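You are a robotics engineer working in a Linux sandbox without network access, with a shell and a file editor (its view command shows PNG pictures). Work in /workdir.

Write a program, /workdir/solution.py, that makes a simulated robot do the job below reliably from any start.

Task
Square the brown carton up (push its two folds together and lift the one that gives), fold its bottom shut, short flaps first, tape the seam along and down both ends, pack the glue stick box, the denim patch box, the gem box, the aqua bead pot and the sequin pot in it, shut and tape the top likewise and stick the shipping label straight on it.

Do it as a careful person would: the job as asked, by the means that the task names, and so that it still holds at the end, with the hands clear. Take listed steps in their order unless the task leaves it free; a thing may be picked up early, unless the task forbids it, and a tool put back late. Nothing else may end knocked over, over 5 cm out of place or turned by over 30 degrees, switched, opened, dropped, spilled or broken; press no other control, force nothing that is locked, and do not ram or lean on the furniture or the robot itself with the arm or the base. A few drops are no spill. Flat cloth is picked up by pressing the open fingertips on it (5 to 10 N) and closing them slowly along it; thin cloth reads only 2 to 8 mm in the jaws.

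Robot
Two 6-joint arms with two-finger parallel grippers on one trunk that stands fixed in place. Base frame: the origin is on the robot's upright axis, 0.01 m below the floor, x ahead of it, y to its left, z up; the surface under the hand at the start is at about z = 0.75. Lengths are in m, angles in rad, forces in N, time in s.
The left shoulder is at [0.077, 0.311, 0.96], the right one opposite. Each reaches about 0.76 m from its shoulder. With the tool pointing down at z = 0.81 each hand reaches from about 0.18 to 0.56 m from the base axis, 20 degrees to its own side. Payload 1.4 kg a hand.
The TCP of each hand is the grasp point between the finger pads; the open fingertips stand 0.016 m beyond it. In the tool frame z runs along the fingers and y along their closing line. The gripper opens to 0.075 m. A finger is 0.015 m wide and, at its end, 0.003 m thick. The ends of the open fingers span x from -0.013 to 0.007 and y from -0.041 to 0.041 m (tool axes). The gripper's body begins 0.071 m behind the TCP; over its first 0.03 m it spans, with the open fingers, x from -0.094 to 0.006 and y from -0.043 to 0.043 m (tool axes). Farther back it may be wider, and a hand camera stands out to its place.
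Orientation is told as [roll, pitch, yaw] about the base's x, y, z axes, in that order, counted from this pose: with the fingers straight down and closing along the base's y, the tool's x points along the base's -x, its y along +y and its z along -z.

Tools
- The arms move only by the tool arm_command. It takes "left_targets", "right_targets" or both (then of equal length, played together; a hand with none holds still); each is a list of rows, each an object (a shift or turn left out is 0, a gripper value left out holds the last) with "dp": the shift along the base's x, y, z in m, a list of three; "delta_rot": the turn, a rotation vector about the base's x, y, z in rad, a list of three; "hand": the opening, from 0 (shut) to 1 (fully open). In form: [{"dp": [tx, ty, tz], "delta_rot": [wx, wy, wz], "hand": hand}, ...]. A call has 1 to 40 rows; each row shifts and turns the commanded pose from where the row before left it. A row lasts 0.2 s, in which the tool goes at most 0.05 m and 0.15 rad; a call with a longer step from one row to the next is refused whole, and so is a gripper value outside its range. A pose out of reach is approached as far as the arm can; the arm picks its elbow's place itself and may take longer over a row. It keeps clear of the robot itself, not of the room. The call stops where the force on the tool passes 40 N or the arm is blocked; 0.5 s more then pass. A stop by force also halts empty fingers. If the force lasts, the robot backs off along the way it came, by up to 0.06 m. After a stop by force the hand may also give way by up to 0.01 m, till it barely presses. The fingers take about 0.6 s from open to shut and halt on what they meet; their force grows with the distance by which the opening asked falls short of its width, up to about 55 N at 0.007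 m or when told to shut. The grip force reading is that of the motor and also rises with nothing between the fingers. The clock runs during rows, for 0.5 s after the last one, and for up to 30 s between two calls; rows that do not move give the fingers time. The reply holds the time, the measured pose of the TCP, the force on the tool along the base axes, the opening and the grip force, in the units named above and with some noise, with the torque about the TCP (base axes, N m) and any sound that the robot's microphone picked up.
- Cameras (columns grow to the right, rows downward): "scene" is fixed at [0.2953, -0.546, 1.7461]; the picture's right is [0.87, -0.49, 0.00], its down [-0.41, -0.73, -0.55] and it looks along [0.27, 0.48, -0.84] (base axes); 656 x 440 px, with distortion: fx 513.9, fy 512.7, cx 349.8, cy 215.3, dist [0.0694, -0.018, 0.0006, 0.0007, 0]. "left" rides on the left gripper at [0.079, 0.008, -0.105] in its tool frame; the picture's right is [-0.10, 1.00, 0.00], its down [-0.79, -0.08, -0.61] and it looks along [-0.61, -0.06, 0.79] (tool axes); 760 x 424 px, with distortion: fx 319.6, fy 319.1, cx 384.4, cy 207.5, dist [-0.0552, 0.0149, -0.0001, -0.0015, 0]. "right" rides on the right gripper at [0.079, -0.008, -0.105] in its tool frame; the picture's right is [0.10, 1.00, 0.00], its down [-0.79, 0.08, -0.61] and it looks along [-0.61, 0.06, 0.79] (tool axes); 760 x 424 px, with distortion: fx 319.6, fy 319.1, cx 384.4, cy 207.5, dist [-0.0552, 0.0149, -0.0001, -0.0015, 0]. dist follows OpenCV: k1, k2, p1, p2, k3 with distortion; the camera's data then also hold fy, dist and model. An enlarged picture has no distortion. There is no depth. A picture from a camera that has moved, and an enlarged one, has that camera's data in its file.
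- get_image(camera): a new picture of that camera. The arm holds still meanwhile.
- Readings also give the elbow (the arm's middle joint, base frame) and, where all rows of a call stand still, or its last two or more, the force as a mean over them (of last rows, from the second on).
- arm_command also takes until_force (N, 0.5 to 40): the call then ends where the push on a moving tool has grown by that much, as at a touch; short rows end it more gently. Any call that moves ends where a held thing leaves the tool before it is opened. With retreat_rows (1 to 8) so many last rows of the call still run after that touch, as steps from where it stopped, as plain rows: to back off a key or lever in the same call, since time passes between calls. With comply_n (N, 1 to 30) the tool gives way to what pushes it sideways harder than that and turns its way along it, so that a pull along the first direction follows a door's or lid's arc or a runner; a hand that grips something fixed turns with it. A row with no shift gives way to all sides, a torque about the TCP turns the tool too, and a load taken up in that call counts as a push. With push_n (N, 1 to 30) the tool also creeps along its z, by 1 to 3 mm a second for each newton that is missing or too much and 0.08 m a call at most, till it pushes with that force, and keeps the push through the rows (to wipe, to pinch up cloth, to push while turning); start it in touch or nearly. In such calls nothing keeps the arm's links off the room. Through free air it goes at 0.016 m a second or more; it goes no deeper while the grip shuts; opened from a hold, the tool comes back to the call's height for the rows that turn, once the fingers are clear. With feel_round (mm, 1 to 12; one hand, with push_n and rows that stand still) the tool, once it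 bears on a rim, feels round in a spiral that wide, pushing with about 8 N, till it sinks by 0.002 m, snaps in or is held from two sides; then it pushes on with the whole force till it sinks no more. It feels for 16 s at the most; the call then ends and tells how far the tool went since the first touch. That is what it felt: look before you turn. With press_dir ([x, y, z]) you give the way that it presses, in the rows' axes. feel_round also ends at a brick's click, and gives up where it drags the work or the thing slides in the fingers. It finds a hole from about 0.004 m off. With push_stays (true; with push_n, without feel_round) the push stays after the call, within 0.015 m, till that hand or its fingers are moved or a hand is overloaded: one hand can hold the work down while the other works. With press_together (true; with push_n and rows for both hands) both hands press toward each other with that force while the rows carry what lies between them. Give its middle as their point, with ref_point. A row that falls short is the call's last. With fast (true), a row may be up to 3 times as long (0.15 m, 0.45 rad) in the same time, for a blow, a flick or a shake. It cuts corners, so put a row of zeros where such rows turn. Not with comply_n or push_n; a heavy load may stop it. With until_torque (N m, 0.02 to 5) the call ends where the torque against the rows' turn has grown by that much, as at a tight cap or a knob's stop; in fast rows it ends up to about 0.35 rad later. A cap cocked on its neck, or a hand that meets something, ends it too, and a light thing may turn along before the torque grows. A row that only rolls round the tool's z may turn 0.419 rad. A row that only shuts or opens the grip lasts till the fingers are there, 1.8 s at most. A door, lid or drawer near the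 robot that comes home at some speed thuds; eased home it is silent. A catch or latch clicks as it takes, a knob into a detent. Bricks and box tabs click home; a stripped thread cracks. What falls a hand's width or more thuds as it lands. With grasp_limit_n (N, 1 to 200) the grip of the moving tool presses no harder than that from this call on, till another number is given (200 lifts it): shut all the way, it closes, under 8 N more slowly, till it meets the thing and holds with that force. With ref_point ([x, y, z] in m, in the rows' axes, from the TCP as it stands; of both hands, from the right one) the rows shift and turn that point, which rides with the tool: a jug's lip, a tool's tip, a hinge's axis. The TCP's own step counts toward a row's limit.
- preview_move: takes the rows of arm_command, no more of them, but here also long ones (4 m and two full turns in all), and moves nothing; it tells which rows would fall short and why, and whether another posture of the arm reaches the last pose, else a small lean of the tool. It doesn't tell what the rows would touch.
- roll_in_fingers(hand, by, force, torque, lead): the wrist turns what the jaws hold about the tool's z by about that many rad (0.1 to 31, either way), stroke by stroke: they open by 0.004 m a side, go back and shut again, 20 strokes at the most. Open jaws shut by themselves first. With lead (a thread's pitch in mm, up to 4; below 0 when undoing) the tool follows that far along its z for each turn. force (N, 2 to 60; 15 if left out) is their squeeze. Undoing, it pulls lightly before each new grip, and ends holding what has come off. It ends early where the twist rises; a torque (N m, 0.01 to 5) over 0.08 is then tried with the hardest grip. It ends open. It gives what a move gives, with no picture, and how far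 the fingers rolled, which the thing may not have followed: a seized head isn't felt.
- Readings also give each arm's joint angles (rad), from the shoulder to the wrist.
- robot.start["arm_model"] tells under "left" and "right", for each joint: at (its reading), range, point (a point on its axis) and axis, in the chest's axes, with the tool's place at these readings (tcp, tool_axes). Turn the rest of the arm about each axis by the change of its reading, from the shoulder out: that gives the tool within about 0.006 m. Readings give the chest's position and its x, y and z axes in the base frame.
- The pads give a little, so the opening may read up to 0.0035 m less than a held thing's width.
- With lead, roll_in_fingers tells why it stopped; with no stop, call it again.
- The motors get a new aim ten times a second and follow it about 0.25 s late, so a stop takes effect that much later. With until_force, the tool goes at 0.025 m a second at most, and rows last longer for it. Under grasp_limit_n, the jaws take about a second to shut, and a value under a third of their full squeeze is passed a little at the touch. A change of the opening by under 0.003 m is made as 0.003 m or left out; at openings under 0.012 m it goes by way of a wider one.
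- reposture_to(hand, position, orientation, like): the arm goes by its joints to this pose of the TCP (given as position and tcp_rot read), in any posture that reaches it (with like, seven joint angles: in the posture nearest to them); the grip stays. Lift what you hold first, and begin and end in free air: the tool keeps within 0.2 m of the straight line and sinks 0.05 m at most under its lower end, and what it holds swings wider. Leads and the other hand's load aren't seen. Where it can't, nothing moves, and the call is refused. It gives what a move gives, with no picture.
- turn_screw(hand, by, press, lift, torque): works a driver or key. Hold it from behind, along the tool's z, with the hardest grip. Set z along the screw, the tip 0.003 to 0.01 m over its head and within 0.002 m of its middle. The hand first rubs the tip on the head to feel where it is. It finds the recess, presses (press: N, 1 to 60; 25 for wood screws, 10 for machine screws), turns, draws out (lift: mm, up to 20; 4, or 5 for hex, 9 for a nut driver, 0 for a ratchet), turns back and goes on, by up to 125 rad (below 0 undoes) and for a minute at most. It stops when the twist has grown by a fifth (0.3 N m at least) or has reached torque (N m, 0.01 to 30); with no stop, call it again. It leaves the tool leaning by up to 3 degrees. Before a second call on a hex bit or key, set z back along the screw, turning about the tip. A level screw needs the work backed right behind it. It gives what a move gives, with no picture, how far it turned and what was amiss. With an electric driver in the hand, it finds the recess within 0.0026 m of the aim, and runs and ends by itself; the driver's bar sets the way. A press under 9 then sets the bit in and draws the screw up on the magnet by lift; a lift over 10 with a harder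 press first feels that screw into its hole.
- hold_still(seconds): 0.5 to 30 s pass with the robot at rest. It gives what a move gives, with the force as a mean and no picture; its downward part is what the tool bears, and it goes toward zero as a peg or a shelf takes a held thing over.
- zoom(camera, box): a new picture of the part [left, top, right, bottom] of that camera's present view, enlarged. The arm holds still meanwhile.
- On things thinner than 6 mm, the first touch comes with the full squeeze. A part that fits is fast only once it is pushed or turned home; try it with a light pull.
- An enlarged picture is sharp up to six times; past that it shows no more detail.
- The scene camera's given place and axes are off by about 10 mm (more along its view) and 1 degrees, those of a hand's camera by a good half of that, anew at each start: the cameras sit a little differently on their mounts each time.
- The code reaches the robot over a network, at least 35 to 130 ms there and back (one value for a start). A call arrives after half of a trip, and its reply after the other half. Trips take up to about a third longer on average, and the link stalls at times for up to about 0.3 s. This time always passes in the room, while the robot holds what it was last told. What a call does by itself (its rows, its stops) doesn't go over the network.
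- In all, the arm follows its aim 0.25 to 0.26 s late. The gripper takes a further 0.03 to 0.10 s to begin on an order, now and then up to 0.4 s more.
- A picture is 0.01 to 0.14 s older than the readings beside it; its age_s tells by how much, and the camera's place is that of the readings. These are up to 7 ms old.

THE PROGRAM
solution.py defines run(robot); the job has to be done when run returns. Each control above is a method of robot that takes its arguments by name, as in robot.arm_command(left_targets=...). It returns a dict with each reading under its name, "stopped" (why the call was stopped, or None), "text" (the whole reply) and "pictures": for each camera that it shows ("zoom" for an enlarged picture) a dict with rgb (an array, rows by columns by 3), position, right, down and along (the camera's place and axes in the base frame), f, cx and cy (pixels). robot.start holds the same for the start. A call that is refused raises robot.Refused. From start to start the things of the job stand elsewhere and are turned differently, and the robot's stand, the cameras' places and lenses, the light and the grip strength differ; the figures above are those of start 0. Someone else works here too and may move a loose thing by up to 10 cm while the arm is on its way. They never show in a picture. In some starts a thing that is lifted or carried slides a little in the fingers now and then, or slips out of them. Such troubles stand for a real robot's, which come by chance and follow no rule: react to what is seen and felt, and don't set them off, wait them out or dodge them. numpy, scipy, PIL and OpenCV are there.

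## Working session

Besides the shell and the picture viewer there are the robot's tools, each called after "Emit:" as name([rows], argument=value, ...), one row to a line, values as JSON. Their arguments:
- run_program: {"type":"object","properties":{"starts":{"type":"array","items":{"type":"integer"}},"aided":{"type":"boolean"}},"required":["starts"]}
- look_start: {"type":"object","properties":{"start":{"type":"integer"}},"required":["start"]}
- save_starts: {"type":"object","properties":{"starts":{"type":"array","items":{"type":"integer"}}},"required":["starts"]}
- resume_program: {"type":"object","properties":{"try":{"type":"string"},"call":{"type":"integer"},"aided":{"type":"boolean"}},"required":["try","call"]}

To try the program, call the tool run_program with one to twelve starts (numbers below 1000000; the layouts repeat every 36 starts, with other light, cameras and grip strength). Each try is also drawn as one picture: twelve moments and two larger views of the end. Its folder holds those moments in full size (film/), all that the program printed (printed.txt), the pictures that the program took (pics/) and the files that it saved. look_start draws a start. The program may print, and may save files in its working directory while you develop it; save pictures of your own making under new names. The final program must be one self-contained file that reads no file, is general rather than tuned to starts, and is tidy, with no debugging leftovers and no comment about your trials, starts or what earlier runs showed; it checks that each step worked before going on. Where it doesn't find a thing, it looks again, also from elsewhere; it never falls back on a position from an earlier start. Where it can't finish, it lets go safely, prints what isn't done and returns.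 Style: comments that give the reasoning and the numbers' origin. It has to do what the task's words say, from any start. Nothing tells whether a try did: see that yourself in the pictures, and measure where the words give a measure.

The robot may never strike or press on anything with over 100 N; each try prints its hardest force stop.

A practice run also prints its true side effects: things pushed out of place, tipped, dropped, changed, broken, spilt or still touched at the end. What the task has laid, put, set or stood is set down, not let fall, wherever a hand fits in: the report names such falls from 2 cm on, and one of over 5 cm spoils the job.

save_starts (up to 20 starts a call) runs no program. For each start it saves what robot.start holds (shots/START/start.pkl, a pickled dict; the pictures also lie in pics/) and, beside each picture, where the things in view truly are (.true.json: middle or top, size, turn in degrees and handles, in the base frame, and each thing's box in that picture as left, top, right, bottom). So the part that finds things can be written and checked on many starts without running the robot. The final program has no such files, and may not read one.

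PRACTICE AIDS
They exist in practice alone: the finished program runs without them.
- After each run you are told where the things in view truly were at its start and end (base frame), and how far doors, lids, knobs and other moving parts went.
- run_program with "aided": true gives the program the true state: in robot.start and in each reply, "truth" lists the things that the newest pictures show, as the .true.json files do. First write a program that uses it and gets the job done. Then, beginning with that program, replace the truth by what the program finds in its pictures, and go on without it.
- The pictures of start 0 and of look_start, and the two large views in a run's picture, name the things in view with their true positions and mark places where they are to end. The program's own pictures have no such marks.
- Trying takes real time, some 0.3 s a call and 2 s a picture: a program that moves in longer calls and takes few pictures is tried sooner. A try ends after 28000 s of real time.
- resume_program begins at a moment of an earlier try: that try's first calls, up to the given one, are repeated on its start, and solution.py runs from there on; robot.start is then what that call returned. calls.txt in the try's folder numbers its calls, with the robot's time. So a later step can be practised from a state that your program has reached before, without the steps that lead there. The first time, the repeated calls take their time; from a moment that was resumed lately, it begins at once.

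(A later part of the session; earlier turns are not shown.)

```bash
cd /workdir; cat dev/k50_bench.py
```

```text
# ----------------------------------------------------------------------------
# The bench: what is known about the table, and moves that respect it
# ----------------------------------------------------------------------------
REST = {side: Pose((0.27, -MIRROR[side] * 0.46, 1.02), down(0, 15 * DEG)) for side in SIDES}


class Bench:
    def __init__(self, robot):
        self.robot, self.arms = robot, Arms(robot)
        self.mounts = {side: read_pose(robot.start, side).inv() @ camera_pose(robot.start["pictures"][side], side) for side in SIDES}
        self.mount_errors, self.gains = dict.fromkeys(SIDES, Pose()), {}
        self.table, self.carton = 0.75, None
        self.places = {}  # pose of each thing in SHAPES that stands on the table
        # Until the table has been surveyed, all that is low over it or far back counts as taken.
        self.clutter = Boxes.spanning((0.15, 1.2, -1, 1, 0.7, 0.845), (0.56, 1.2, -1, 1, 0.7, 1.05))
        self.edge = Pose()  # on the table's front edge, x pointing across the table
        self.load = {side: NO_BALLS for side in SIDES}
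        self.gun_home, self.packed, self.lost_at = None, [], None
        self.label_grip = None  # the right fingertips' pose on the label while they hold it
        self.held = {}  # for each loaded hand: the thing's name, its pose in the hand and the place that it came from

    def supposing(self, **changes):
        other = copy.copy(self)
        vars(other).update(changes)
        return other

    def without(self, thing):
        return self.supposing(places={name: place for name, place in self.places.items() if name != thing})

    def view(self, side):
        picture = self.robot.get_image(camera=side)["pictures"][side]
        reading = {side: camera_pose(picture, side) @ self.mounts[side].inv()}
        view = View(picture, side, {k: self.arms.joints(k, reading.get(k)) for k in SIDES}, {k: self.arms.opening(k) for k in SIDES},
                    self.mounts[side] @ self.mount_errors[side])
        if side in self.gains:
            name_colours(view, self.gains[side])
        return view

    def views(self, *sides):
        self.wait(0.5)  # a picture is up to 0.14 s older than its readings, so the arms have to be at rest
        return [self.view(side) for side in sides or SIDES]

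    def look(self, at, eyes, distance):
        """Views of a point, each hand's from about the direction that `eyes` gives for it."""
        azimuth, elevation, far, roll = grid(np.arange(0, 360, 20) * DEG, np.arange(15, 90, 10) * DEG, (0.8, 1, 1.2), np.arange(-180, 180, 20) * DEG)
        out = vec(np.cos(azimuth) * np.cos(elevation), np.sin(azimuth) * np.cos(elevation), np.sin(elevation))
        # The point is to show above the fingers, which fill much of the picture's lower half.
        cameras = Pose(at + out * distance * far[:, None], axes(-out, np.cross(EZ, out)) @ rot(EZ, roll) @ rot(EX, -0.2))
        options = {}
        for side, eye in eyes.items():
            tools = cameras @ (self.mounts[side] @ self.mount_errors[side]).inv()
            detour = length(arm_posture(side, tools)[0] - arm_posture(side, self.arms.aim[side])[0])
            options[side] = tools[:, None], (10 * (1 - out @ unit(eye)) + 10 * (far - 1) ** 2 + 0.15 * detour
                                             + excess(self.obstacles().distance(tools.p), 0.09, -0.02))
        openings = {side: self.arms.width[side] if len(self.load[side]) else FULL_OPENING for side in eyes}
        self.travel(step_of(self.choose("look at the work", options, openings), 0), openings)
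        return self.views(*eyes)

    def slab(self):
        return Boxes.spanning((0.15, 1.2, -1, 1, self.table - 0.1, self.table))

    def things(self, names):
        return sum((SHAPES[name].at(self.places[name]) for name in names if name in self.places), Boxes())

    def obstacles(self):
        return self.clutter + self.things(self.places) + self.slab() + (self.carton.boxes() if self.carton else Boxes())

    def balls(self, side, pose=None, opening=None):
        q = arm_posture(side, self.arms.aim[side] if pose is None else pose)[0]
        return np.column_stack(arm_balls(side, q, self.arms.width[side] if opening is None else opening, self.load[side]))

    def weigh(self, options, openings, cartons=None, touched=(CARTON,), alone=False, sway=SWAY):
        """Score and plan: the best stroke for each hand in `options` (strokes and their costs), the hands keeping clear of each other.

        `cartons` lists the carton's boxes step by step, and `touched` names what the fingertips may meet.
        With `alone`, the other hand will be out of the way.
        """
        steps = range(next(iter(options.values()))[0].shape[1])
        work, avoid = self.slab() + self.things(touched), self.clutter + self.things(set(self.places) - set(touched))
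        scenes = [(avoid, work + boxes) if CARTON in touched else (avoid + boxes, work) for boxes in cartons or [self.carton.boxes()] * len(steps)]

        def best(side, others):
            spaces = [Space(side, *scenes[k], others[k], openings[side], self.load[side], sway) for k in steps]
            index, score = best_stroke(spaces, *options[side])
            return options[side][0][index], score

        plans = []
        for first in options:
            second = OTHER[first]
            stroke, score = best(first, [NO_BALLS if alone or second in options else self.balls(second)] * len(steps))
            plans.append((score, {first: stroke}))
            if second in options:
                answer, more = best(second, [self.balls(first, pose, openings[first]) for pose in stroke])
                plans[-1] = score + more, {first: stroke, second: answer}
        return min(plans, key=lambda scored: scored[0])

    def decide(self, what, plans):
        score, plan = min(plans, key=lambda scored: scored[0])
        if score >= HOPELESS:
            raise Failed(f"there is no way to {what}")
        return plan

    def choose(self, what, *args, **kwargs):
        return self.decide(what, [self.weigh(*args, **kwargs)])

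    def travel(self, goals, widths=None):
        """Bring the hands to their goals through free air, one after the other. Jaws shut beforehand and open afterwards."""
        arms = self.arms
        for side, goal in goals.items():
            width = (widths or {}).get(side, arms.width[side])
            if width < arms.width[side]:
                arms.jaws({side: width})
            space = Space(side, Boxes(), Boxes(), self.balls(OTHER[side]), arms.width[side], self.load[side])
            if OTHER[side] in list(goals)[1:] and space.spare(arm_posture(side, goal)[0]) < 0.01:
                self.rest(OTHER[side])
            space.avoid, space.arm = self.obstacles(), self.balls(OTHER[side])
            with contextlib.suppress(Failed):
                arms.move({side: space.route(arms.aim[side], goal)})
            self.check_hold(side)
            if length(arms.aim[side].p - goal.p) > 1e-4 or length(arms.pose(side).p - goal.p) > 0.01:
                arms.anchor(side)
                arms.move({side: space.route(arms.aim[side], goal)})
                self.check_hold(side)
            if width > arms.width[side]:
                arms.jaws({side: width})

    def check_hold(self, side):
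        """Jaws that have lost what they held run shut."""
        if side in self.held and self.arms.opening(side) < 0.015:
            self.lost_at = self.arms.aim[side].p
            raise Failed(f"the {self.forget_hold(side)} is no longer in the {side} hand")

    def note_hold(self, side, name, pose, origin):
        self.held[side], self.load[side] = (name, pose, origin), SHAPES[name].at(pose).balls()
        if name == GUN:
            self.arms.burden[side], self.arms.point[side] = (GUN_WEIGHT, pose @ GUN_CENTRE), pose @ ROLLER

    def forget_hold(self, side):
        self.load[side], self.arms.burden[side], self.arms.point[side] = NO_BALLS, (0.0, ZERO), TIP
        return self.held.pop(side)[0]

    def take(self, side, name, at, width, force):
        """From just above it, grip a thing where it is `width` wide, and lift it."""
        self.arms.move({side: self.arms.aim[side].toward(at, 0.4)}, speed=0.06)
        self.arms.settle(side)
        self.arms.move({side: at}, speed=0.05)
        self.arms.jaws({side: 0}, grasp_limit_n=force)
        require(-0.005 < self.arms.opening(side) - width < 0.006, f"the jaws missed the {name}")
        origin = self.places.pop(name)
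        self.note_hold(side, name, at.inv() @ origin, origin)
        self.arms.move({side: at.shifted(0.045 * EZ)}, speed=0.06)
        self.check_hold(side)

    def set_down(self, side, place):
        at = place @ self.held[side][1].inv()
        self.travel({side: at.shifted(0.04 * EZ)})
        self.arms.move({side: at}, speed=0.05)
        self.places[self.forget_hold(side)] = place
        self.arms.press({side: ZERO})
        self.arms.jaws({side: self.arms.opening(side) + 0.025})
        self.arms.move({side: at @ Pose(-0.06 * EZ)}, speed=0.1)

    def withdraw(self, side):
        """Draw a hand straight away from whatever it is at, upward or backward."""
        here = self.arms.aim[side]
        ways = unit(np.vstack([vec(*grid(*[(-1, 0, 1)] * 3)) + 0.6 * (EZ - here.R[:, 2]), EZ, -here.R[:, 2]]))
        strokes = here.shifted(ways[:, None] * np.linspace(0.01, 0.06, 6)[:, None])
        space = Space(side, self.obstacles(), Boxes(), self.balls(OTHER[side]), self.arms.opening(side), self.load[side])
        q, room = arm_posture(side, strokes)
        if space.spare(arm_posture(side, here)[0]) < 0.01:
            spare = np.minimum(space.spare(q), 0.01)
            merit = spare.mean(1) + 3 * spare.min(1) + np.minimum(room.min(1), 0) + 0.005 * ways @ (EZ - here.R[:, 2])
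            self.arms.move({side: strokes[merit.argmax()]}, speed=0.06)

    def rest(self, *sides):
        self.travel({side: REST[side] for side in sides or SIDES})

    def wait(self, seconds):
        for part in np.diff(np.linspace(0, seconds, int(seconds // 30) + 2)):
            self.arms.reply = self.robot.hold_still(seconds=float(part))


def step_of(plan, index):
    return {side: stroke[index] for side, stroke in plan.items()}


# Joint angles in degrees, mirrored for the two arms. Between them the views cover the whole table, and
# they show the well-textured back of the room with each joint near both ends of its travel.
SURVEY = DEG * np.array([
    (-40, -10, 95, 65, 75, -60), (-30, 0, 85, 75, 95, -75), (30, 0, 80, 75, 80, -15), (20, 20, 55, 75, 80, -15),
    (25, 10, 65, 75, 95, 55), (25, -5, 95, 70, 80, 60), (5, 0, 105, 70, 20, 55), (-40, 0, 150, 70, 15, 35),
    (-40, -20, 155, -10, 25, -45), (-35, -15, 150, -35, 65, -40), (50, -15, 150, -15, 130, 10),
    (30, 10, 160, -65, 120, -100), (45, -20, 125, 60, 145, -95), (0, -10, 100, 60, 130, 0)])


def calibrate(bench):
    """Look round with both hands and measure the errors of their readings. Returns the corrected views and the features seen."""
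    arms, views = bench.arms, []

    def assume(errors):
        for side, error in zip(SIDES, errors):
            arms.sent[side] = arms.sent[side].shifted(error[12:] - ROOT_SHIFT[side])
            JOINT_ZERO[side], bench.mount_errors[side], ROOT_SHIFT[side] = error[:6], nudge(error[6:12]), error[12:]
            arms.aim[side] = arms.pose(side)

    assume(np.zeros((2, len(ARM_ERROR))))
    bench.rest()
    for q in SURVEY:
        bench.travel({side: tool_pose(side, q) for side in SIDES}, dict.fromkeys(SIDES, 0))
        views += bench.views()
    errors, features = adjust_bundle(views, bench.mounts)
    assume(errors)
    for view in views:
        view.joints = {side: q + JOINT_ZERO[side] for side, q in view.joints.items()}
        view.pose = tool_pose(view.side, view.joints[view.side]) @ bench.mounts[view.side] @ bench.mount_errors[view.side]
    return views, features
```

```bash
cd /workdir; cat dev/k40_things.py dev/k70_carton.py
```

```text
# ----------------------------------------------------------------------------
# The things of the job (sizes in m, as measured in the pictures)
# ----------------------------------------------------------------------------
CARD = 0.0037  # thickness of the board
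LONG, SHORT = 0.24, 0.17  # inner lengths of the walls
FLAP = 0.085
HINGE = vec(0.0505, 0.0468, 0.0505, 0.0468)  # from the walls' middle; the short flaps fold in under the long
FRONT_WALL, RIGHT_WALL, BACK_WALL, LEFT_WALL = range(4)
LONG_WALLS, SHORT_WALLS = (FRONT_WALL, BACK_WALL), (RIGHT_WALL, LEFT_WALL)
BOTTOM, TOP = 0, 1


class Carton:
    """Four walls that shear as a parallelogram, with a flap at each end of each.

    The frame sits in the middle of the front wall's inner face, which is the wall that the flat carton
    lies on: x points to the top end, y to the left wall and z into the carton. `corner` is the angle
    between front and left wall. `flaps[end][wall]` is 0 in line with the wall and pi/2 when shut.
    """

    def __init__(self, pose, corner=2 * DEG, flaps=np.zeros((2, 4))):
        self.pose, self.corner, self.flaps = pose, corner, np.array(flaps, float)

    def changed(self, pose=None, corner=None, flaps=()):
        other = Carton(self.pose if pose is None else pose, self.corner if corner is None else corner, self.flaps)
        for which, angle in dict(flaps).items():
            other.flaps[which] = angle
        return other

    def sheared(self, corner):
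        """With another corner angle: about its middle if it stands, else on the wall that it lies on."""
        other, lowest = self.changed(corner=corner), self.walls().p[:, 2].argmin()
        if self.up is None:
            return other.changed(self.walls()[lowest] @ other.walls()[lowest].inv() @ self.pose)
        return other.changed(self.pose.shifted(self.middle.p - other.middle.p))

    def put(self, middle, height):
        """With its middle over and turned like `middle`, and its lowest point at that height."""
        other = self.changed(middle @ self.middle.inv() @ self.pose)
        return other.changed(other.pose.shifted((height - other.boxes().corners()[..., 2].min()) * EZ))

    def left_to_right(self, walls):
        return dict(zip(SIDES, sorted(walls, key=lambda wall: -self.walls().p[wall, 1])))

    def walls(self):
        """Frames like the carton's own, in the middle of each wall's inner face."""
        side = SHORT * vec(0, -np.cos(self.corner), np.sin(self.corner))
        middles = [ZERO, (side - LONG * EY) / 2, side, (side + LONG * EY) / 2]
        return self.pose @ Pose(middles, rot(-EX, vec(0, self.corner, np.pi, np.pi + self.corner)))

    def flap_frames(self):
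        """Frames [end][wall] in the middle of each crease: x along the flap, z out of its inner face."""
        end = vec(-1, 1)[:, None]
        turn = rot(EZ, vec(np.pi, 0)[:, None]) @ rot(-EY, self.flaps)
        return self.walls() @ Pose(vec(end * HINGE, 0, -CARD / 2), turn)

    def boxes(self):
        """The four walls, the four bottom flaps and the four top flaps."""
        widths = vec(LONG, SHORT, LONG, SHORT) / 2
        walls = Boxes(self.walls() @ Pose(-CARD / 2 * EZ), vec(HINGE, widths, CARD / 2))
        flaps = Boxes(self.flap_frames() @ Pose(FLAP / 2 * EX), np.tile(vec(FLAP / 2, widths - 0.003, CARD / 2), (2, 1)))
        return walls + flaps

    @property
    def middle(self):
        """The carton's axes, at its centre."""
        return Pose(self.walls().p.mean(0), self.pose.R)

    @property
    def up(self):
        """The end that points up; None if the carton lies on a wall."""
        return None if abs(self.pose.R[2, 0]) < 0.7 else int(self.pose.R[2, 0] > 0)

    @property
    def lid(self):
        """The middle of the standing carton's upper face: x along the seam to the left, z up."""
        along = self.pose.R[:, 1] * np.sign(self.pose.R[1, 1] - 0.7 * self.pose.R[0, 1])
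        return Pose(self.middle.p + (HINGE[0] + CARD / 2) * EZ, axes(EZ, along))


# The tape gun's frame lies on the table under the roll's hub, x along the handle toward the roller.
GUN_HANDLE = Boxes.spanning((-0.188, -0.06, -0.038, -0.016, 0.015, 0.044))
GUN_SHAPE = GUN_HANDLE + Boxes.spanning((-0.054, 0.054, -0.04, 0.04, 0, 0.058), (-0.04, 0.04, -0.054, 0.054, 0, 0.058),
                                        (0.04, 0.119, -0.07, -0.01, 0, 0.058))
ROLLER, ROLLER_RADIUS = vec(0.106, -0.057, 0.029), 0.0125
GUN_WEIGHT, GUN_CENTRE = 3.7, vec(-0.01, -0.012, 0.025)
LABEL_LONG, LABEL_WIDE = 0.114, 0.076
LABEL_CORNERS = vec(*grid((-LABEL_LONG / 2, LABEL_LONG / 2), (-LABEL_WIDE / 2, LABEL_WIDE / 2)), 0)
LABEL_ON_FEEDER = Pose((-0.027, 0, 0.075))  # its near end stands out by 0.024
FEEDER_SHAPE = Boxes.spanning((-0.06, 0.06, -0.059, 0.059, 0, 0.076), (-0.085, -0.06, -0.04, 0.04, 0.072, 0.076))
BOARD_HEIGHT = 0.008
BOARD_SHAPE = Boxes.spanning((-0.15, 0.15, -0.095, 0.095, 0, BOARD_HEIGHT))
CARTON, GUN, FEEDER, BOARD = "carton", "tape gun", "label feeder", "board"
ITEM_SIZES = {"glue stick box": (0.11, 0.042, 0.024), "denim patch box": (0.1, 0.052, 0.022),
              "gem box": (0.07, 0.046, 0.026), "aqua bead pot": (0.048, 0.048, 0.038), "sequin pot": (0.048, 0.048, 0.038)}
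SHAPES = {GUN: GUN_SHAPE, FEEDER: FEEDER_SHAPE, BOARD: BOARD_SHAPE,
          **{name: Boxes.spanning((-x / 2, x / 2, -y / 2, y / 2, 0, z)) for name, (x, y, z) in ITEM_SIZES.items()}}


# ----------------------------------------------------------------------------
# Squaring the carton up, carrying it and turning it over
# ----------------------------------------------------------------------------
# The right fingertip's way round the right wall's lower crease: corner angle (degrees), radius and distance outside
# the wall; the squeeze between the two folds (N); and the share of the left hand's leaning away and following that is done.
UNFOLDING = np.array([(2, 0.17, 0.01, 3, 0), (2, 0.17, 0.01, 20, 0), (6, 0.17, 0.01, 21, 0), (14, 0.169, 0.012, 20, 0),
                      (30, 0.165, 0.012, 9, 0), (48, 0.163, 0.011, 4, 0), (60, 0.161, 0.01, 2, 0), (75, 0.158, 0.008, 2, 0.35),
                      (92, 0.155, 0.006, 1, 0.75), (110, 0.155, 0.006, 1, 1), (124, 0.155, 0.006, 1, 1), (135, 0.155, 0.006, 1, 1)])
SET_TIME = 50  # s; a crease keeps 0.6 of the angle that it was bent to, and two thirds if it is held there so long
SQUARE_ENOUGH = 68 * DEG  # the short flaps do the rest as they go in between the long ones
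PINCH_FORCE, SLIDE_FORCE = 12.0, 8.0
FLAP_OPENING, FLAP_GRIP = 0.04, 25.0


def plan_unfolding(bench, follow):
    """The left tip follows by that much, to get room for leaning away from the left wall as it comes over."""
    carton = bench.carton.changed(bench.carton.pose @ Pose(0.009 * EY))  # the right tip first pushes it up to the left one
    rows = UNFOLDING[UNFOLDING[:, 0] * DEG > carton.corner - 8 * DEG]
    angle, radius, outside, squeeze, done = np.vstack([rows[:1], rows[:1], rows]).T
    angle, done = angle * DEG, done - done[0]
    apart, above = np.zeros((2, len(angle)))
    apart[:2], above[0] = 0.022, 0.05
    fold = carton.pose @ Pose(vec(0, LONG / 2 - follow * done, -CARD))
    right = vec(0, -LONG - apart, CARD + above) + apply(rot(-EX, angle), vec(0, -radius, -outside))
    along, across = fold.R[0].T[:2]
    # The right fingers lean over their fold and the left ones away from theirs, so that it is the right fold that rises.
    cost = tilt(ATTITUDES) ** 2 + 3 * dot(ATTITUDES[..., 1], along) ** 2
    to_go = 62 * DEG - np.arctan2(-ATTITUDES[..., 2] @ across, -ATTITUDES[:, 2, 2])
    # Rubber tips jam on the table, so the left one climbs its wall a little before it goes anywhere.
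    climb = 0.018 * (angle > 55 * DEG)
    left = Pose(fold @ vec(0, 0.004 - climb / np.tan(angle), above + climb), rot(-along, to_go[:, None] * done / done[-1]) @ ATTITUDES[:, None])
    options = {LEFT: (left @ Pose(-TIP), cost + excess(overhang(ATTITUDES, -across), -0.17, 0.05)),
               RIGHT: (Pose(fold @ right, ATTITUDES[:, None]) @ Pose(-TIP), cost + ((overhang(ATTITUDES, across) - 0.15) / 0.05) ** 2)}
    # Beyond 115 degrees the left wall may lean on the left hand: that takes about 1 N.
    states = [carton.changed(carton.pose @ Pose(-follow * share * EY), min(a, 115 * DEG)) for a, share in zip(angle, done)]
    score, plan = bench.weigh(options, dict.fromkeys(SIDES, 0), [state.boxes() for state in states], touched=(CARTON, BOARD))
    return score + (follow / 0.1) ** 2, (plan, squeeze, states[-1].sheared(np.pi / 2))


def square_up(bench):
    """Push the two folds together, lift the right one, and take it well past square, since the creases spring back."""
    arms = bench.arms
    if bench.carton.corner > SQUARE_ENOUGH:
        return

    def plans(bench=bench):
        return [plan_unfolding(bench, follow) for follow in (0, 0.04, 0.08)]

    def rate(bench):
        return min(score for score, _ in plans(bench))

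    if rate(bench) > 3:
        bring_carton(bench, None, rate, lambda x, y, yaw: ((x - 0.44) / 0.06) ** 2 + ((y + 0.08) / 0.1) ** 2 + ((yaw - 10) / 20) ** 2)
    plan, squeeze, squared = approach(bench, CARTON, "square the carton up", plans, 0)
    flat, across = bench.carton, bench.carton.pose.R[:, 1]
    arms.settle(*SIDES, tolerance=0.003, tries=2)
    arms.move(step_of(plan, 1), speed=0.06)
    for k, force in list(enumerate(squeeze))[2:]:
        push = {LEFT: -force * across - (2 + force / 5) * (force > 2) * EZ, RIGHT: force * across}
        if force > squeeze[k - 1]:
            arms.press(push, rows=6)
        else:
            arms.move(step_of(plan, k), speed=0.06, push=push)
        if force <= 2:
            arms.settle(LEFT, tolerance=0.004, tries=2)
        behind = [(arms.pose(side).p - arms.aim[side].p) @ across for side in SIDES]
        require(behind[0] - behind[1] < 0.032, "neither fold gives")
    bench.carton = squared
    bench.wait(SET_TIME)
    arms.move({RIGHT: [*plan[RIGHT][-2:-4:-1], plan[RIGHT][-4].shifted(-0.07 * across)]}, speed=0.08, push=dict.fromkeys(SIDES, ZERO))
    arms.move({LEFT: plan[LEFT][-1].shifted(0.025 * across + 0.04 * EZ)}, speed=0.08)
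    find_carton(bench, squared.sheared(50 * DEG), flat)
    require(bench.carton.corner > SQUARE_ENOUGH, "the carton does not stay square")


def upright(x, y, yaw, end):
    """The pose of the carton's middle when it stands with `end` up. At yaw 0 a long wall faces the robot."""
    return Pose(vec(x, y, 0), rot(EZ, yaw) @ rot(EY, np.pi / 2 if end == BOTTOM else -np.pi / 2))


def crowding(bench, points, gap):
    """The cost of the carton, given by points all over it, having less than `gap` to the other things."""
    return excess((bench.clutter + bench.things(bench.places)).distance(points).min(-1), gap, -gap / 2)


def footing(bench, middle):
    """The cost of the carton's middle being near the table's front edge."""
    return excess((bench.edge.inv() @ middle)[..., 0], 0.1, -0.035)


def flap_grips(width):
    """Ways to take a flap in the jaws, in the flap's frame, and their costs."""
    across, slant, face = grid(np.linspace(-1, 1, 5), np.arange(-60, 61, 10) * DEG, (-1, 1))
    grips = Pose(vec(FLAP - 0.022, across * (width / 2 - 0.038), 0), rot(EZ, slant) @ axes(-EX, face[:, None] * EY))
    return grips, 0.5 * slant**2 + 0.2 * across**2


def plan_carries(bench, goal, cost, end):
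    """Scored plans for taking the carton to `goal` by an open flap at `end`, just clear of the table."""
    carton = bench.carton
    # Level fingers would bring the forearm onto the robot's body, so they take a lying carton a little from above.
    pitch = 12 * DEG * np.cross(carton.pose.R[:, 0] * (1 if end == TOP else -1), EZ)
    states = ([carton] * 2 + [carton.put(carton.middle.turned(pitch).toward(goal, share), bench.table + 0.016) for share in np.linspace(0, 1, 5)]
              + [carton.put(goal, bench.table)] * 2)
    way, boxes = stacked([state.pose for state in states]), [state.boxes() for state in states]
    points = (way @ carton.pose.inv())[:, None] @ boxes[0].balls()[:, :3]
    cost = cost + crowding(bench, points[3:], 0.014).max() + crowding(bench, points[-1], 0.025) + footing(bench, goal.p)
    grips, costs = flap_grips(vec(LONG, SHORT, LONG, SHORT)[:, None])
    is_open = np.broadcast_to(carton.flaps[end, :, None] < 25 * DEG, grips.shape)
    grips = (carton.pose.inv() @ carton.flap_frames()[end, :, None] @ grips[None].shifted(vec((0.05, 0), 0, 0)[:, None, None]))[:, is_open]
    strokes = way @ grips[np.r_[0, [1] * (len(way) - 2), 0], np.arange(grips.shape[1])[:, None]]
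    strokes = strokes.turned(np.outer(np.arange(len(way)) < 2, pitch), strokes.p[:, 1:2])
    # The pads hold little twist, so the weight must not have a long lever about their closing line.
    lever = np.abs(dot(np.cross(stacked([state.middle for state in states]).p - strokes.p, EZ), strokes.R[..., 1])).max(1)
    plans = [bench.weigh({side: (strokes, cost + np.resize(costs, len(strokes)) + excess(lever, 0.03, 0.025))}, {side: FLAP_OPENING}, boxes, (), True) for side in SIDES]
    return [(score, (plan, states[-1])) for score, plan in plans]


def grip_flaps(bench, plan):
    """Slip the jaws over the flaps' edges and shut them. The card reads 3 mm."""
    bench.arms.settle(*plan, tolerance=0.004, tries=2)
    bench.arms.move(step_of(plan, 1), speed=0.06)
    bench.arms.jaws(dict.fromkeys(plan, 0), grasp_limit_n=FLAP_GRIP)
    require(all(0.0015 < bench.arms.opening(side) < 0.007 for side in plan), "the jaws missed the flap")


def carry_by_flap(bench, goals, end):
    """Set the carton's middle at the best of the `goals` (poses with their costs)."""
    arms = bench.arms
    plan, carried = approach(bench, CARTON, "carry the carton", lambda: sum((plan_carries(bench, *goal, end) for goal in goals), []), FLAP_OPENING)
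    (side, stroke), = plan.items()
    grip_flaps(bench, plan)
    before, bench.carton = bench.carton, carried
    arms.move({side: stroke[2:-1]}, speed=0.1)
    arms.jaws({side: FLAP_OPENING})
    arms.move({side: arms.aim[side] @ stroke[-2].inv() @ stroke[-1]}, speed=0.1)
    find_carton(bench, before)


def plan_slide(bench, goal, cost):
    carton, flat = bench.carton, bench.carton.corner < 20 * DEG
    shares, shape = vec(0, 0, 0, 0.33, 0.67, 1, 1), carton.boxes().at(carton.middle.inv())
    way = carton.middle.toward(carton.put(goal, bench.table).middle, shares)
    # Its corners swing out as it turns, so it may have to swerve.
    swerves = vec(*grid(*[np.linspace(-0.045, 0.045, 7)] * 2), 0)[:, None] * (shares % 1 > 0)[:, None]
    costs = crowding(bench, way.shifted(swerves)[:, 3:6, None] @ shape.balls(0.03)[:, :3], 0.014).max(1) + 10 * length(swerves[:, 3])
    way, cost = way.shifted(swerves[costs.argmin()]), cost + costs.min() + footing(bench, goal.p)
    states = [carton.put(middle, bench.table) for middle in way]
    # Low on a lying carton, which would shear otherwise. Once they have hold of it, the tips rise clear of the table.
    height = carton.middle.p[2] if carton.up is not None else bench.table + (0.005 if flat else 0.016)
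    line = vec(*way.p.T[:2], height)[:, None] + way.R[:, None, :, 1] * np.sign(way.R[:, 1, 1].mean()) * np.arange(-0.25, 0.25, 0.001)[:, None]
    within = np.flatnonzero(carton.boxes().distance(line[0]) < 0.003)
    left, options = unit(line[:, 1] - line[:, 0]), {}
    off, rise = 0.016 * vec(1, 0, 0, 0, 0, 0, 1)[:, None], np.outer((0.046, -0.004, 0.004, 0.004, 0.004, 0.004, 0.046), EZ)
    for side, out, edge in zip(SIDES, (left, -left), (within[-1] - 1, within[0] + 1)):
        # Fingers that lean away would wedge a flat carton up, and those that don't would meet a wall too high.
        leaning = overhang(ATTITUDES[:, None], -out[:, None]).min(1)
        options[side] = (Pose(line[:, edge] + off * out + rise, ATTITUDES[:, None]) @ Pose(-TIP),
                         cost / 2 + tilt(ATTITUDES) ** 2 + excess(leaning, 0.1 if flat else -0.4, -0.15))
    score, plan = bench.weigh(options, dict.fromkeys(SIDES, 0), [state.boxes() for state in states], (CARTON, BOARD))
    return score, (plan, left, states[-1])


def slide_carton(bench, goals):
    """Slide the carton to the best of the `goals`, between two fingertips on its ends."""
    arms = bench.arms
    plan, left, slid = approach(bench, CARTON, "slide the carton", lambda: [plan_slide(bench, *goal) for goal in goals], 0)
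    arms.move({side: plan[side][0].shifted(-0.035 * EZ) for side in SIDES}, speed=0.06)
    arms.settle(*SIDES, tolerance=0.003, tries=3)
    arms.move({side: plan[side][0].shifted(-0.05 * EZ) for side in SIDES}, speed=0.04)
    before, bench.carton = bench.carton, slid
    for k in range(1, len(left) - 1):
        arms.move(step_of(plan, k), speed=0.04, push={side: MIRROR[side] * SLIDE_FORCE * left[k] for side in SIDES})
        if k > 1:
            arms.settle(*SIDES, tolerance=0.004, tries=2)
    arms.press(dict.fromkeys(SIDES, ZERO))
    arms.move({side: [plan[side][-1].shifted(-0.035 * EZ), plan[side][-1]] for side in SIDES}, speed=0.05)
    find_carton(bench, before)


def choose_site(bench, posture, rate, wish):
    """The best place for the carton, its score and how cramped it is. `rate` scores the work there, and sites near `wish` are tried first."""
    x, y, yaw = grid(np.arange(0.34, 0.55, 0.02), np.arange(-0.24, 0.15, 0.02), np.arange(-27, 64, 5) * DEG)
    sites = planar(x, y, 0, yaw)
    cramped = crowding(bench, sites[:, None] @ bench.carton.put(posture, bench.table).boxes().balls(0.03)[:, :3], 0.035)
    costs, best = wish(x, y, yaw / DEG) + cramped + footing(bench, sites.p), (HOPELESS, None)
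    for _ in range(25):
        k = costs.argmin()
        if costs[k] + 2 > best[0]:
            break
        score = rate(bench.supposing(carton=bench.carton.put(sites[k] @ posture, bench.table)))
        best = min(best, (costs[k] + score, sites[k] @ posture, score, cramped[k]), key=lambda scored: scored[0])
        costs += min(score, 4) * np.exp(-(length(vec(x - x[k], y - y[k], 0.25 * (yaw - yaw[k]))) / 0.03) ** 2)
    require(best[1] is not None, "there is no room for the carton")
    return best[1:]


def wish_to_stay(bench):
    (x0, y0, _), yaw0 = bench.carton.middle.p, bench.carton.lid.yaw / DEG - 90
    return lambda x, y, yaw: ((x - x0) / 0.08) ** 2 + ((y - y0) / 0.08) ** 2 + ((yaw - yaw0) / 30) ** 2


def rate_standing_up(bench, end):
    goals = [upright(*bench.carton.middle.p[:2], yaw, end) for yaw in np.arange(0, 360, 30) * DEG]
    return min(score for goal in goals for score, _ in plan_carries(bench, goal, 0, end))


def bring_carton(bench, end, rate, wish):
    """Get the carton to where the work ahead can be done: carried by a flap with `end` up, or if that is None, slid as it is."""
    if end is not None and bench.carton.flaps[end].min() > 25 * DEG:
        end = None
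    if end not in (None, bench.carton.up) and rate_standing_up(bench, end) > 3:
        bring_carton(bench, None, lambda there: rate_standing_up(there, end), lambda x, y, yaw: ((x - 0.46) / 0.06) ** 2 + ((y + 0.04) / 0.1) ** 2 + ((yaw - 21) / 20) ** 2)
    middle = bench.carton.middle
    posture = Pose(R=rot(EZ, np.arctan(middle.R[0, 1] / middle.R[1, 1])) @ middle.R) if end is None else upright(0, 0, 0, end)
    site, score, cramped = choose_site(bench, posture, rate, wish)
    # What the wrist can't do in one go is done by way of another pose, the less readily the more often.
    for detour in (1.5, 3, 6, 12, None):
        if end in (None, bench.carton.up) and rate(bench) + footing(bench, bench.carton.middle.p) < score + footing(bench, site.p) + (detour or 12) ** 0.7:
            return
        require(detour, "the carton can't be brought to where the hands reach it")
        if end is None:
            slide_carton(bench, [(site, 0), (bench.carton.middle.toward(site, 0.5), detour + cramped)])
        else:
            carry_by_flap(bench, [(site.turned(turn * EZ).shifted(shift), 0.3 * abs(wrap(turn, np.pi)) + (detour + cramped) * (abs(wrap(turn, np.pi)) + length(shift) > 0.01))
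                                  for turn in np.arange(0, 360, 30) * DEG for shift in (ZERO, 0.05 * EX, -0.05 * EY)], end)


def plan_roll(bench, wall, shift, turn):
    """Scored plan for rolling the upturned carton onto a long `wall`, to end shifted and turned about the vertical."""
    carton, start = bench.carton, bench.carton.middle
    way_round = 1 if wall == BACK_WALL else -1
    shape, axis = carton.boxes().at(start.inv()), start.R[:, 1] * way_round
    edge, hinge = vec(HINGE[0] + FLAP, 0, way_round * (SHORT / 2 + CARD)), vec(-0.022, 0, -way_round * 0.06)
    end = carton.put(start.turned(axis * np.pi / 2).turned(turn * EZ).shifted(shift), bench.table).middle
    # Held there, it hangs tipped by some 30 degrees. Once it is well past the dead point of 43, its edge slides back.
    early = end.shifted(-0.055 * end.R[:, 0])
    landing = early.turned(np.outer(vec(-60, -40, -19) * DEG, rot(EZ, turn) @ axis), early @ edge)
    hanging = start.turned(30 * DEG * axis, start @ hinge)
    hanging = hanging.shifted((bench.table + 0.025 - (hanging @ edge)[2]) * EZ)
    way = stacked([start, start, hanging, landing[0].shifted(0.025 * EZ), *landing, end, end])
    cost = (crowding(bench, way[2:, None] @ shape.balls()[:, :3], 0.025).max() + footing(bench, early @ edge + 0.05 * EX)
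            + footing(bench, end.p) + turn**2)
    gaps = np.r_[0.035, np.zeros(len(way) - 2), 0.035]
    turned = rot(EZ, turn * (np.arange(len(way)) > 2) * vec(0, 0.5, 1)[:, None, None]) @ ATTITUDES[:, None]
    turned = turned.reshape(-1, len(way), 3, 3)
    options, inward = {}, {}
    for side, short in carton.left_to_right(SHORT_WALLS).items():
        out = 1 if short == LEFT_WALL else -1
        inward[side] = -out * way.R[..., 1]
        tips = Pose(way @ (hinge + out * vec(0, LONG / 2 + CARD + gaps, 0)), turned)
        options[side] = tips @ Pose(-TIP), cost / 2 + 3 * (1 - dot(turned[..., 2], inward[side]).min(-1))
    score, plan = bench.weigh(options, dict.fromkeys(SIDES, 0), [shape.at(pose) for pose in way])
    lying = carton.put(end, bench.table)
    if score < HOPELESS:  # from there it has to be stood up by a flap
        score += min(rate_standing_up(bench.supposing(carton=lying), TOP), 3)
    return score, (plan, inward, lying)


def roll_over(bench):
    """Two shut fingertips on the short walls make a hinge, by which the carton is rolled over its lower edge."""
    arms = bench.arms
    if bench.carton.up != BOTTOM:
        return

    def plans():
        middle, yaw = bench.carton.middle.p, bench.carton.lid.yaw - np.pi / 2
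        far = max(LONG_WALLS, key=lambda wall: bench.carton.walls().p[wall, 0])
        return [plan_roll(bench, far, vec(x - middle[0], y, 0), to * DEG - yaw) for x, y, to in zip(*grid((0.45, 0.5), (-0.03, 0.02), (0, 25)))]

    plan, inward, lying = approach(bench, CARTON, "turn the carton over", plans, 0)
    arms.settle(*SIDES, tolerance=0.004, tries=2)
    arms.move(step_of(plan, 1), speed=0.04)
    before, bench.carton = bench.carton, lying
    for k in range(1, len(plan[LEFT]) - 1):
        arms.move(step_of(plan, k), speed=0.05, push={side: PINCH_FORCE * inward[side][k] for side in SIDES})
    arms.press(dict.fromkeys(SIDES, ZERO))
    arms.move(step_of(plan, -1), speed=0.06)
    find_carton(bench, before)
    require(bench.carton.up != BOTTOM, "the carton fell back")
```

```bash
cd /workdir; cat dev/k65_find.py dev/k95_main.py
```

```text
# ----------------------------------------------------------------------------
# Finding the things of the job
# ----------------------------------------------------------------------------
def look_of_box(name, colour):
    long, wide, high = ITEM_SIZES[name]
    return (convex(border(0.88 * long, 0.58 * wide, high)), WHITE, all_but(WHITE),
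            [(border(long - 0.005, wide - 0.008, high), colour), (patch(0.8 * long, 0.4 * wide, high), WHITE)])


def look_of_pot(name, colour):
    radius, high = ITEM_SIZES[name][0] / 2, ITEM_SIZES[name][2]
    return (convex(ring(radius, (high - 0.008, high)), ring(radius - 0.002, (0, high))), colour | WHITE | DARK, CARDBOARD | TABLETOP,
            [(patch(radius, radius, high), WHITE), (ring(radius / 2, 0.004), colour)])


# What each thing looks like: its telling parts, the colours inside and outside their outline, and a pattern to search for.
# From afar the glue stick box's thin yellow rim blurs into the board, so it is sought last.
LOOKS = {
    GUN: (convex(ring(0.037, 0.052), GUN_HANDLE.corners()[0]), RED, all_but(RED),
          [(ring(0.022, 0.052), RED), (ring(0.046, 0.052), CARDBOARD), (GUN_HANDLE.pose @ patch(0.11, 0.008, 0), RED)]),
    FEEDER: (convex(LABEL_ON_FEEDER @ LABEL_CORNERS), WHITE, DARK | TABLETOP | BLUE,
             [(LABEL_ON_FEEDER @ border(0.1, 0.062, 0), WHITE), (border(0.11, 0.11, 0.01), DARK | BLUE)]),
    BOARD: (BOARD_SHAPE.corners(), CARDBOARD, TABLETOP, [(border(0.28, 0.17, 0.004), BROWN), (border(0.32, 0.21, 0.004), TABLETOP)]),
    "aqua bead pot": look_of_pot("aqua bead pot", GREEN), "sequin pot": look_of_pot("sequin pot", PURPLE),
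    "gem box": look_of_box("gem box", PINK | RED), "denim patch box": look_of_box("denim patch box", BLUE),
    "glue stick box": look_of_box("glue stick box", YELLOW | CARDBOARD)}
GOOD_FIT = 0.45


def locate(bench, name, views, near, reach=None):
    """Note the place of a thing if the views show it: about at the pose `near`, or within `reach` of that point."""
    parts, inside, outside, pattern = LOOKS[name]
    others = bench.carton.boxes() + bench.things(set(bench.places) - {name, BOARD})
    for _ in range(3 if reach else 1):
        place = search(views, pattern, planar(*near[:2], bench.table + 0.004, 0), reach, np.arange(-180, 180, 10) * DEG, others) if reach else near
        foot = vec(*place.p[:2], bench.table)
        on_board = name in ITEM_SIZES and bench.things([BOARD]).distance(foot) < 0.001
        place, quality = fit_place(views, parts, Pose(foot + on_board * BOARD_HEIGHT * EZ, place.R), inside, outside, others)
        if quality > GOOD_FIT:
            bench.places[name] = place
            return True
        others += SHAPES[name].at(place)  # something that only looks like it
    return False


def locate_flat_carton(bench, views, height):
    """The same for the flat carton, which also tells the table's height if that is known only within `height`."""
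    flat, long, wide = Carton(Pose((0, SHORT / 2, CARD))), 2 * (HINGE[0] + FLAP), LONG + SHORT
    pattern = [(patch(long - 0.03, wide - 0.03, 0.008), BROWN), (border(long + 0.03, wide + 0.03, 0), TABLETOP)]
    others = bench.things(bench.places)
    place = search(views, pattern, Pose((0.5, 0, bench.table)), 0.5, np.arange(-90, 90, 5) * DEG, others)
    place, quality = fit_place(views, flat.boxes().corners(), place, CARDBOARD, TABLETOP, others, height)
    if quality > GOOD_FIT:
        bench.table, bench.carton = place.p[2], flat.changed(place @ flat.pose)
    return quality > GOOD_FIT


def map_table(bench, views, features):
    """The table's front edge, and boxes round all else that is on it."""
    known = bench.carton.boxes() + bench.things(bench.places)
    colours = [colours_beside(view, known) for view in views]
    cells = vec(np.arange(0.1, 0.9, 0.01)[:, None], np.arange(-0.8, 0.8, 0.01), bench.table)
    bare, covered = [agreement(views, colours, cells, wanted) for wanted in (TABLETOP, all_but(TABLETOP))]
    # The edge is the line behind which most of the bare table lies, and least else.
    edges = planar(*grid(np.arange(0.1, 0.4, 0.005), [0], [bench.table], np.arange(-15, 16) * DEG))
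    bench.edge = max(edges, key=lambda edge: (bare - covered)[:35][(edge.inv() @ cells[:35])[..., 0] > 0].sum())
    taken = ndimage.binary_opening((bare < 0.1) & (covered > 0.3) & ((bench.edge.inv() @ cells)[..., 0] > 0.02), np.ones((3, 3)))
    # Cloth lies up to 0.09 high. What is taller shows by its features.
    tall = features[(features[:, 2] > bench.table + 0.06) & (length(features - (0.6, 0, bench.table)) < 0.8) & (features[:, 0] > 0.4)]
    points = np.vstack([cells[taken] + 0.05 * EZ, tall[(length(tall[:, None] - tall) < 0.05).sum(1) > 4]])
    # What is white all along the table's end is a wall.
    white = cells[0, (agreement(views, colours, cells, WHITE | DARK)[25:55] > 0.6).mean(0) > 0.5, 1]
    walls = Boxes.spanning(*[(0, 1.2, *sorted((beyond[np.abs(beyond).argmin()], 2 * beyond[0])), 0, 2)
                             for beyond in (white[white > 0.55], white[white < -0.55]) if len(beyond) > 3])
    points = points[((known + walls).distance(points * (1, 1, 0) + bench.table * EZ) > 0.02) & (points[:, 0] < 0.9)]
    block = np.unique(np.floor((points[:, 1:] - (0, bench.table)) / 0.1), axis=0, return_inverse=True)[1].ravel()
    parts = [points[block == k] for k in np.unique(block)]
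    bench.clutter = walls + Boxes.spanning(*[np.c_[part.min(0) - (0.005, 0.01, 0.05), part.max(0) + (0.02, 0.01, 0.04)]
                                             for part in parts if length(part[:, :2]).min() < 0.87])


def survey(bench):
    views, features = calibrate(bench)
    bench.gains = {side: white_balance(views[SIDES.index(side)::2], bench.table) for side in SIDES}
    for view in views:
        name_colours(view, bench.gains[view.side])
    for turn in (15 * DEG, -15 * DEG, None):
        bench.places, missing = {}, CARTON
        if locate_flat_carton(bench, views, 0.02):
            missing = " and the ".join(name for name in LOOKS if not locate(bench, name, views, (0.5, 0), 0.7))
        if not missing:
            return map_table(bench, views, features)
        require(turn, f"the {missing} can't be seen")
        for q in SURVEY[1:7]:
            bench.travel({side: tool_pose(side, q + (turn, 0, 0, 0, 0, turn)) for side in SIDES})
            views += bench.views()


# Directions from which the hands look at something: first these, and if that isn't enough, the next.
VIEWPOINTS = [{side: vec(x, -MIRROR[side] * y, 1) for side in SIDES} for x, y in ((-0.5, 0.7), (-0.6, 0.15), (0, 1.2))]


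def find(bench, name, near):
    """Look for a thing, first near a point and then all over the table."""
    views = []
    for eyes, reach in zip(VIEWPOINTS, (0.2, 0.4, 0.7)):
        sides = [side for side in SIDES if MIRROR[side] * near[1] < reach / 2]
        views += bench.look(vec(*near[:2], bench.table), {side: eyes[side] for side in sides}, 0.36)
        if locate(bench, name, views, near, reach):
            return
    raise Failed(f"the {name} can't be seen")


def beside_carton(bench):
    """What may be mistaken for cardboard or hide it: the other things, the hands' loads and the wooden floor."""
    floor = Boxes.spanning((-0.5, 0, -1, 1, -0.01, 0)).at(bench.edge)
    loads = [SHAPES[name].at(bench.arms.pose(side) @ pose) for side, (name, pose, _) in bench.held.items()]
    return sum(loads, bench.things(bench.places) + floor)


def fit_carton(bench, views, guess, leeway=1.0, colours=CARDBOARD):
    """The carton as the views show it, starting from a guess, and how well that fits."""
    def state(x):
        carton = guess.sheared(guess.corner + x[3])
        return Carton(carton.pose.turned(x[2] * EZ, guess.middle.p).shifted(vec(*x[:2], 0)), carton.corner, guess.flaps + free * x[4:].reshape(2, 4))

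    # Flaps that are turned in keep the carton square. Those that it stands on and those that are taped stay as they are.
    shear = 0.3 if guess.flaps.max() < 40 * DEG else 0.03
    free = (guess.flaps != np.pi / 2) & np.array([[guess.up != TOP], [guess.up != BOTTOM]])
    x, quality = fit_outline(views, lambda x: state(x).boxes().corners(), np.r_[leeway * vec(0.03, 0.03, 0.25, shear), [0.15 * leeway**0.5] * 8],
                             colours, all_but(colours), beside_carton(bench), (30, 20, 12, 7, 4, 4)[2 * (leeway < 1):])
    return state(x), quality


def seek_carton(bench, views, guess):
    """Fits for a carton that is about as guessed, but may be anywhere near, turned, and sheared while it is open."""
    foot = Pose(vec(*guess.middle.p[:2], bench.table))
    for shape in [guess] + [guess.sheared(60 * DEG)] * int(guess.flaps.max() < 40 * DEG and guess.corner > 70 * DEG):
        pattern = [(0.97 * (shape.boxes().balls(0.025)[:, :3] - foot.p), CARDBOARD)]
        place = search(views, pattern, foot, 0.35, np.arange(-90, 90, 10) * DEG, beside_carton(bench))
        for turn in np.arange(0, 180, 30) * DEG:
            yield fit_carton(bench, views, shape.changed(Pose(place.p, rot(EZ, wrap(place.yaw + turn, np.pi))) @ foot.inv() @ shape.pose))


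def find_carton(bench, *other_guesses):
    """Look at the carton. If it isn't as expected, it may be as one of the other guesses; a second look has to confirm that."""
    views, guesses = [], (bench.carton, *other_guesses)
    for eyes in VIEWPOINTS:
        views += bench.look(bench.carton.middle.p, {side: eyes[side] for side in SIDES if side not in bench.held}, 0.42)
        carton, quality = fit_carton(bench, views, bench.carton)
        if quality < 0.72:
            other = max((fit for guess in guesses for fit in seek_carton(bench, views, guess)), key=lambda fit: fit[1])
            carton, quality = other if other[1] > quality + 0.03 else (carton, quality)
        as_expected = (carton.middle.gap(bench.carton.middle) < (0.04, 0.35)).all()
        if quality > 0.4:
            bench.carton = carton
        if quality > 0.6 and (as_expected or eyes is VIEWPOINTS[-1]):
            return views
    raise Failed("the carton can't be made out")


def has_moved(bench, name, sides):
    """Look from where the hands are whether a thing is still in its place, and find it again if not."""
    views = bench.views(*sides)
    if name == CARTON:
        # From so near little of the outline shows, much of it in shade, so another place counts only if it fits clearly better.
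        (_, staying), (seen, moving) = [fit_carton(bench, views, bench.carton, leeway, CARDBOARD | DARK) for leeway in (0.06, 1)]
        if staying > 0.45 and (moving < staying + 0.05 or (bench.carton.middle.gap(seen.middle) < (0.012, 0.1)).all()):
            return False
        find_carton(bench)
        return True
    before = bench.places[name]
    if not locate(bench, name, views, before):
        find(bench, name, before.p)
        return True
    return (before.gap(bench.places[name]) > (0.004, 0.06)).any()


def approach(bench, name, what, make_plans, opening):
    """Choose a plan and bring the hands to its start; anew if the thing has been moved by the time they are there."""
    scores = []
    for look_again in (True, True, False):
        plans = make_plans()
        scores.append(min(score for score, _ in plans))
        require(scores[-1] < scores[0] + 4, f"the {name} has got to where it is hard to reach")
        plan, *details = bench.decide(what, plans)
        bench.travel({side: REST[side] for side in SIDES if side not in plan})
        bench.travel(step_of(plan, 0), opening if isinstance(opening, dict) else dict.fromkeys(plan, opening))
        if not (look_again and has_moved(bench, name, [side for side in plan if side not in bench.held])):
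            return plan, *details


# ----------------------------------------------------------------------------
# The job
# ----------------------------------------------------------------------------
def taping_wish(x, y, yaw):
    """The left hand fits beside the gun only with the seam at a slant, which grows with the carton's place to the left."""
    return ((x - 0.445) / 0.03) ** 2 + ((y + 0.05) / 0.06) ** 2 + ((yaw - 54 - 120 * y) / 7) ** 2


def rate_closing(bench):
    folded = bench.carton.sheared(np.pi / 2).changed(flaps={(bench.carton.up, SHORT_WALLS): 85 * DEG})
    return rate_taping(bench.supposing(carton=folded)) + plan_tuck(bench.supposing(carton=folded))[0]


def fold_short_flaps(bench, end):
    if bench.carton.up is None:
        square_up(bench)
        bring_carton(bench, end, rate_closing, taping_wish)
    # One that is more than some 15 degrees short of level jams the long flaps.
    for depth, enough in ((125, 77), (130, 77), (130, 74), (None, 72)):
        if bench.carton.flaps[end, SHORT_WALLS].min() > enough * DEG:
            return
        require(depth, "a short flap springs back")
        if plan_fold(bench, depth * DEG)[0] > 5:
            bring_carton(bench, end, lambda there: plan_fold(there, depth * DEG)[0], wish_to_stay(bench))
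        was_jammed = depth > 125 and bench.carton.flaps[end, SHORT_WALLS].min() < 45 * DEG
        if bench.carton.flaps[end, LONG_WALLS].max() > (1 if was_jammed else 7) * DEG and bench.carton.flaps[end, SHORT_WALLS].min() < 15 * DEG:
            bend_flaps(bench, [dict(zip(SIDES, LONG_WALLS[::order])) for order in (1, -1)], APART)
        # Pushed by fingertips, the open tube would shear until its short flaps stand between the long ones.
        for wall in SHORT_WALLS if end == BOTTOM else ():
            if bench.carton.flaps[end, wall] < 15 * DEG:
                bend_flaps(bench, [{side: wall} for side in SIDES], INWARD)
        fold_pair(bench, depth * DEG)


def shut_long_flaps(bench, end):
    if bench.carton.flaps[end, LONG_WALLS].max() < 20 * DEG and bench.carton.flaps[end, SHORT_WALLS].min() < 72 * DEG:
        fold_short_flaps(bench, end)
    bring_carton(bench, end, rate_closing, taping_wish)
    fold_long_flaps(bench)
    require(bench.carton.flaps[end, LONG_WALLS].min() > 40 * DEG, "a long flap stayed up")


def tape(bench):
    if rate_taping(bench) > 4:
        bring_carton(bench, None, rate_taping, taping_wish)
    tape_seam(bench)
    require(tape_holds(bench), "the tape does not hold all along")


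JOB = [("finding the things", survey), ("laying the tape gun ready", park_gun), ("squaring the carton up", square_up),
       ("folding the short bottom flaps", lambda bench: fold_short_flaps(bench, BOTTOM)),
       ("folding the long bottom flaps", lambda bench: shut_long_flaps(bench, BOTTOM)),
       ("taping the bottom", tape), ("turning the carton over", roll_over), ("packing", pack),
       ("folding the short top flaps", lambda bench: fold_short_flaps(bench, TOP)),
       ("folding the long top flaps", lambda bench: shut_long_flaps(bench, TOP)),
       ("taping the top", tape), ("sticking the label on", stick_label)]
TIDYING = "putting the tape gun back", return_gun
TRIES = 3


def back_off(bench):
    """Stop pushing, put back what is held, let go and bring both hands to rest, as far as that goes."""
    arms = bench.arms
    for side in SIDES:
        arms.press({side: ZERO})
        arms.anchor(side)
    for side in sorted(SIDES, key=lambda side: side in bench.held):
        try:
            if side not in bench.held and 0.001 < arms.opening(side) < 0.03:
                arms.jaws({side: FLAP_OPENING})
            bench.withdraw(side)
            if side in bench.held:
                bench.set_down(side, bench.held[side][2])
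            bench.rest(side)
        except (Failed, bench.robot.Refused) as trouble:
            print(f"While backing off: {trouble}.")


def look_again(bench):
    """After a mishap, see how the carton stands and where anything that was lost has got to."""
    find_carton(bench)
    for name in SHAPES:
        if name not in (*bench.places, *bench.packed):
            find(bench, name, bench.lost_at)


def attempt(bench, what, step):
    for again in range(TRIES):
        try:
            if again and step is not survey:
                look_again(bench)
            step(bench)
            return True
        except (Failed, bench.robot.Refused) as trouble:
            print(f"While {what}: {trouble}.")
            back_off(bench)
    return False


def run(robot):
    bench = Bench(robot)
    left_over = list(itertools.dropwhile(lambda step: attempt(bench, *step), JOB))
    if bench.gun_home is not None and not attempt(bench, *TIDYING):
        left_over.append(TIDYING)
    back_off(bench)
    print("Not done: " + ", ".join(what for what, _ in left_over) + "." if left_over else "The carton is packed, taped and labelled.")
```

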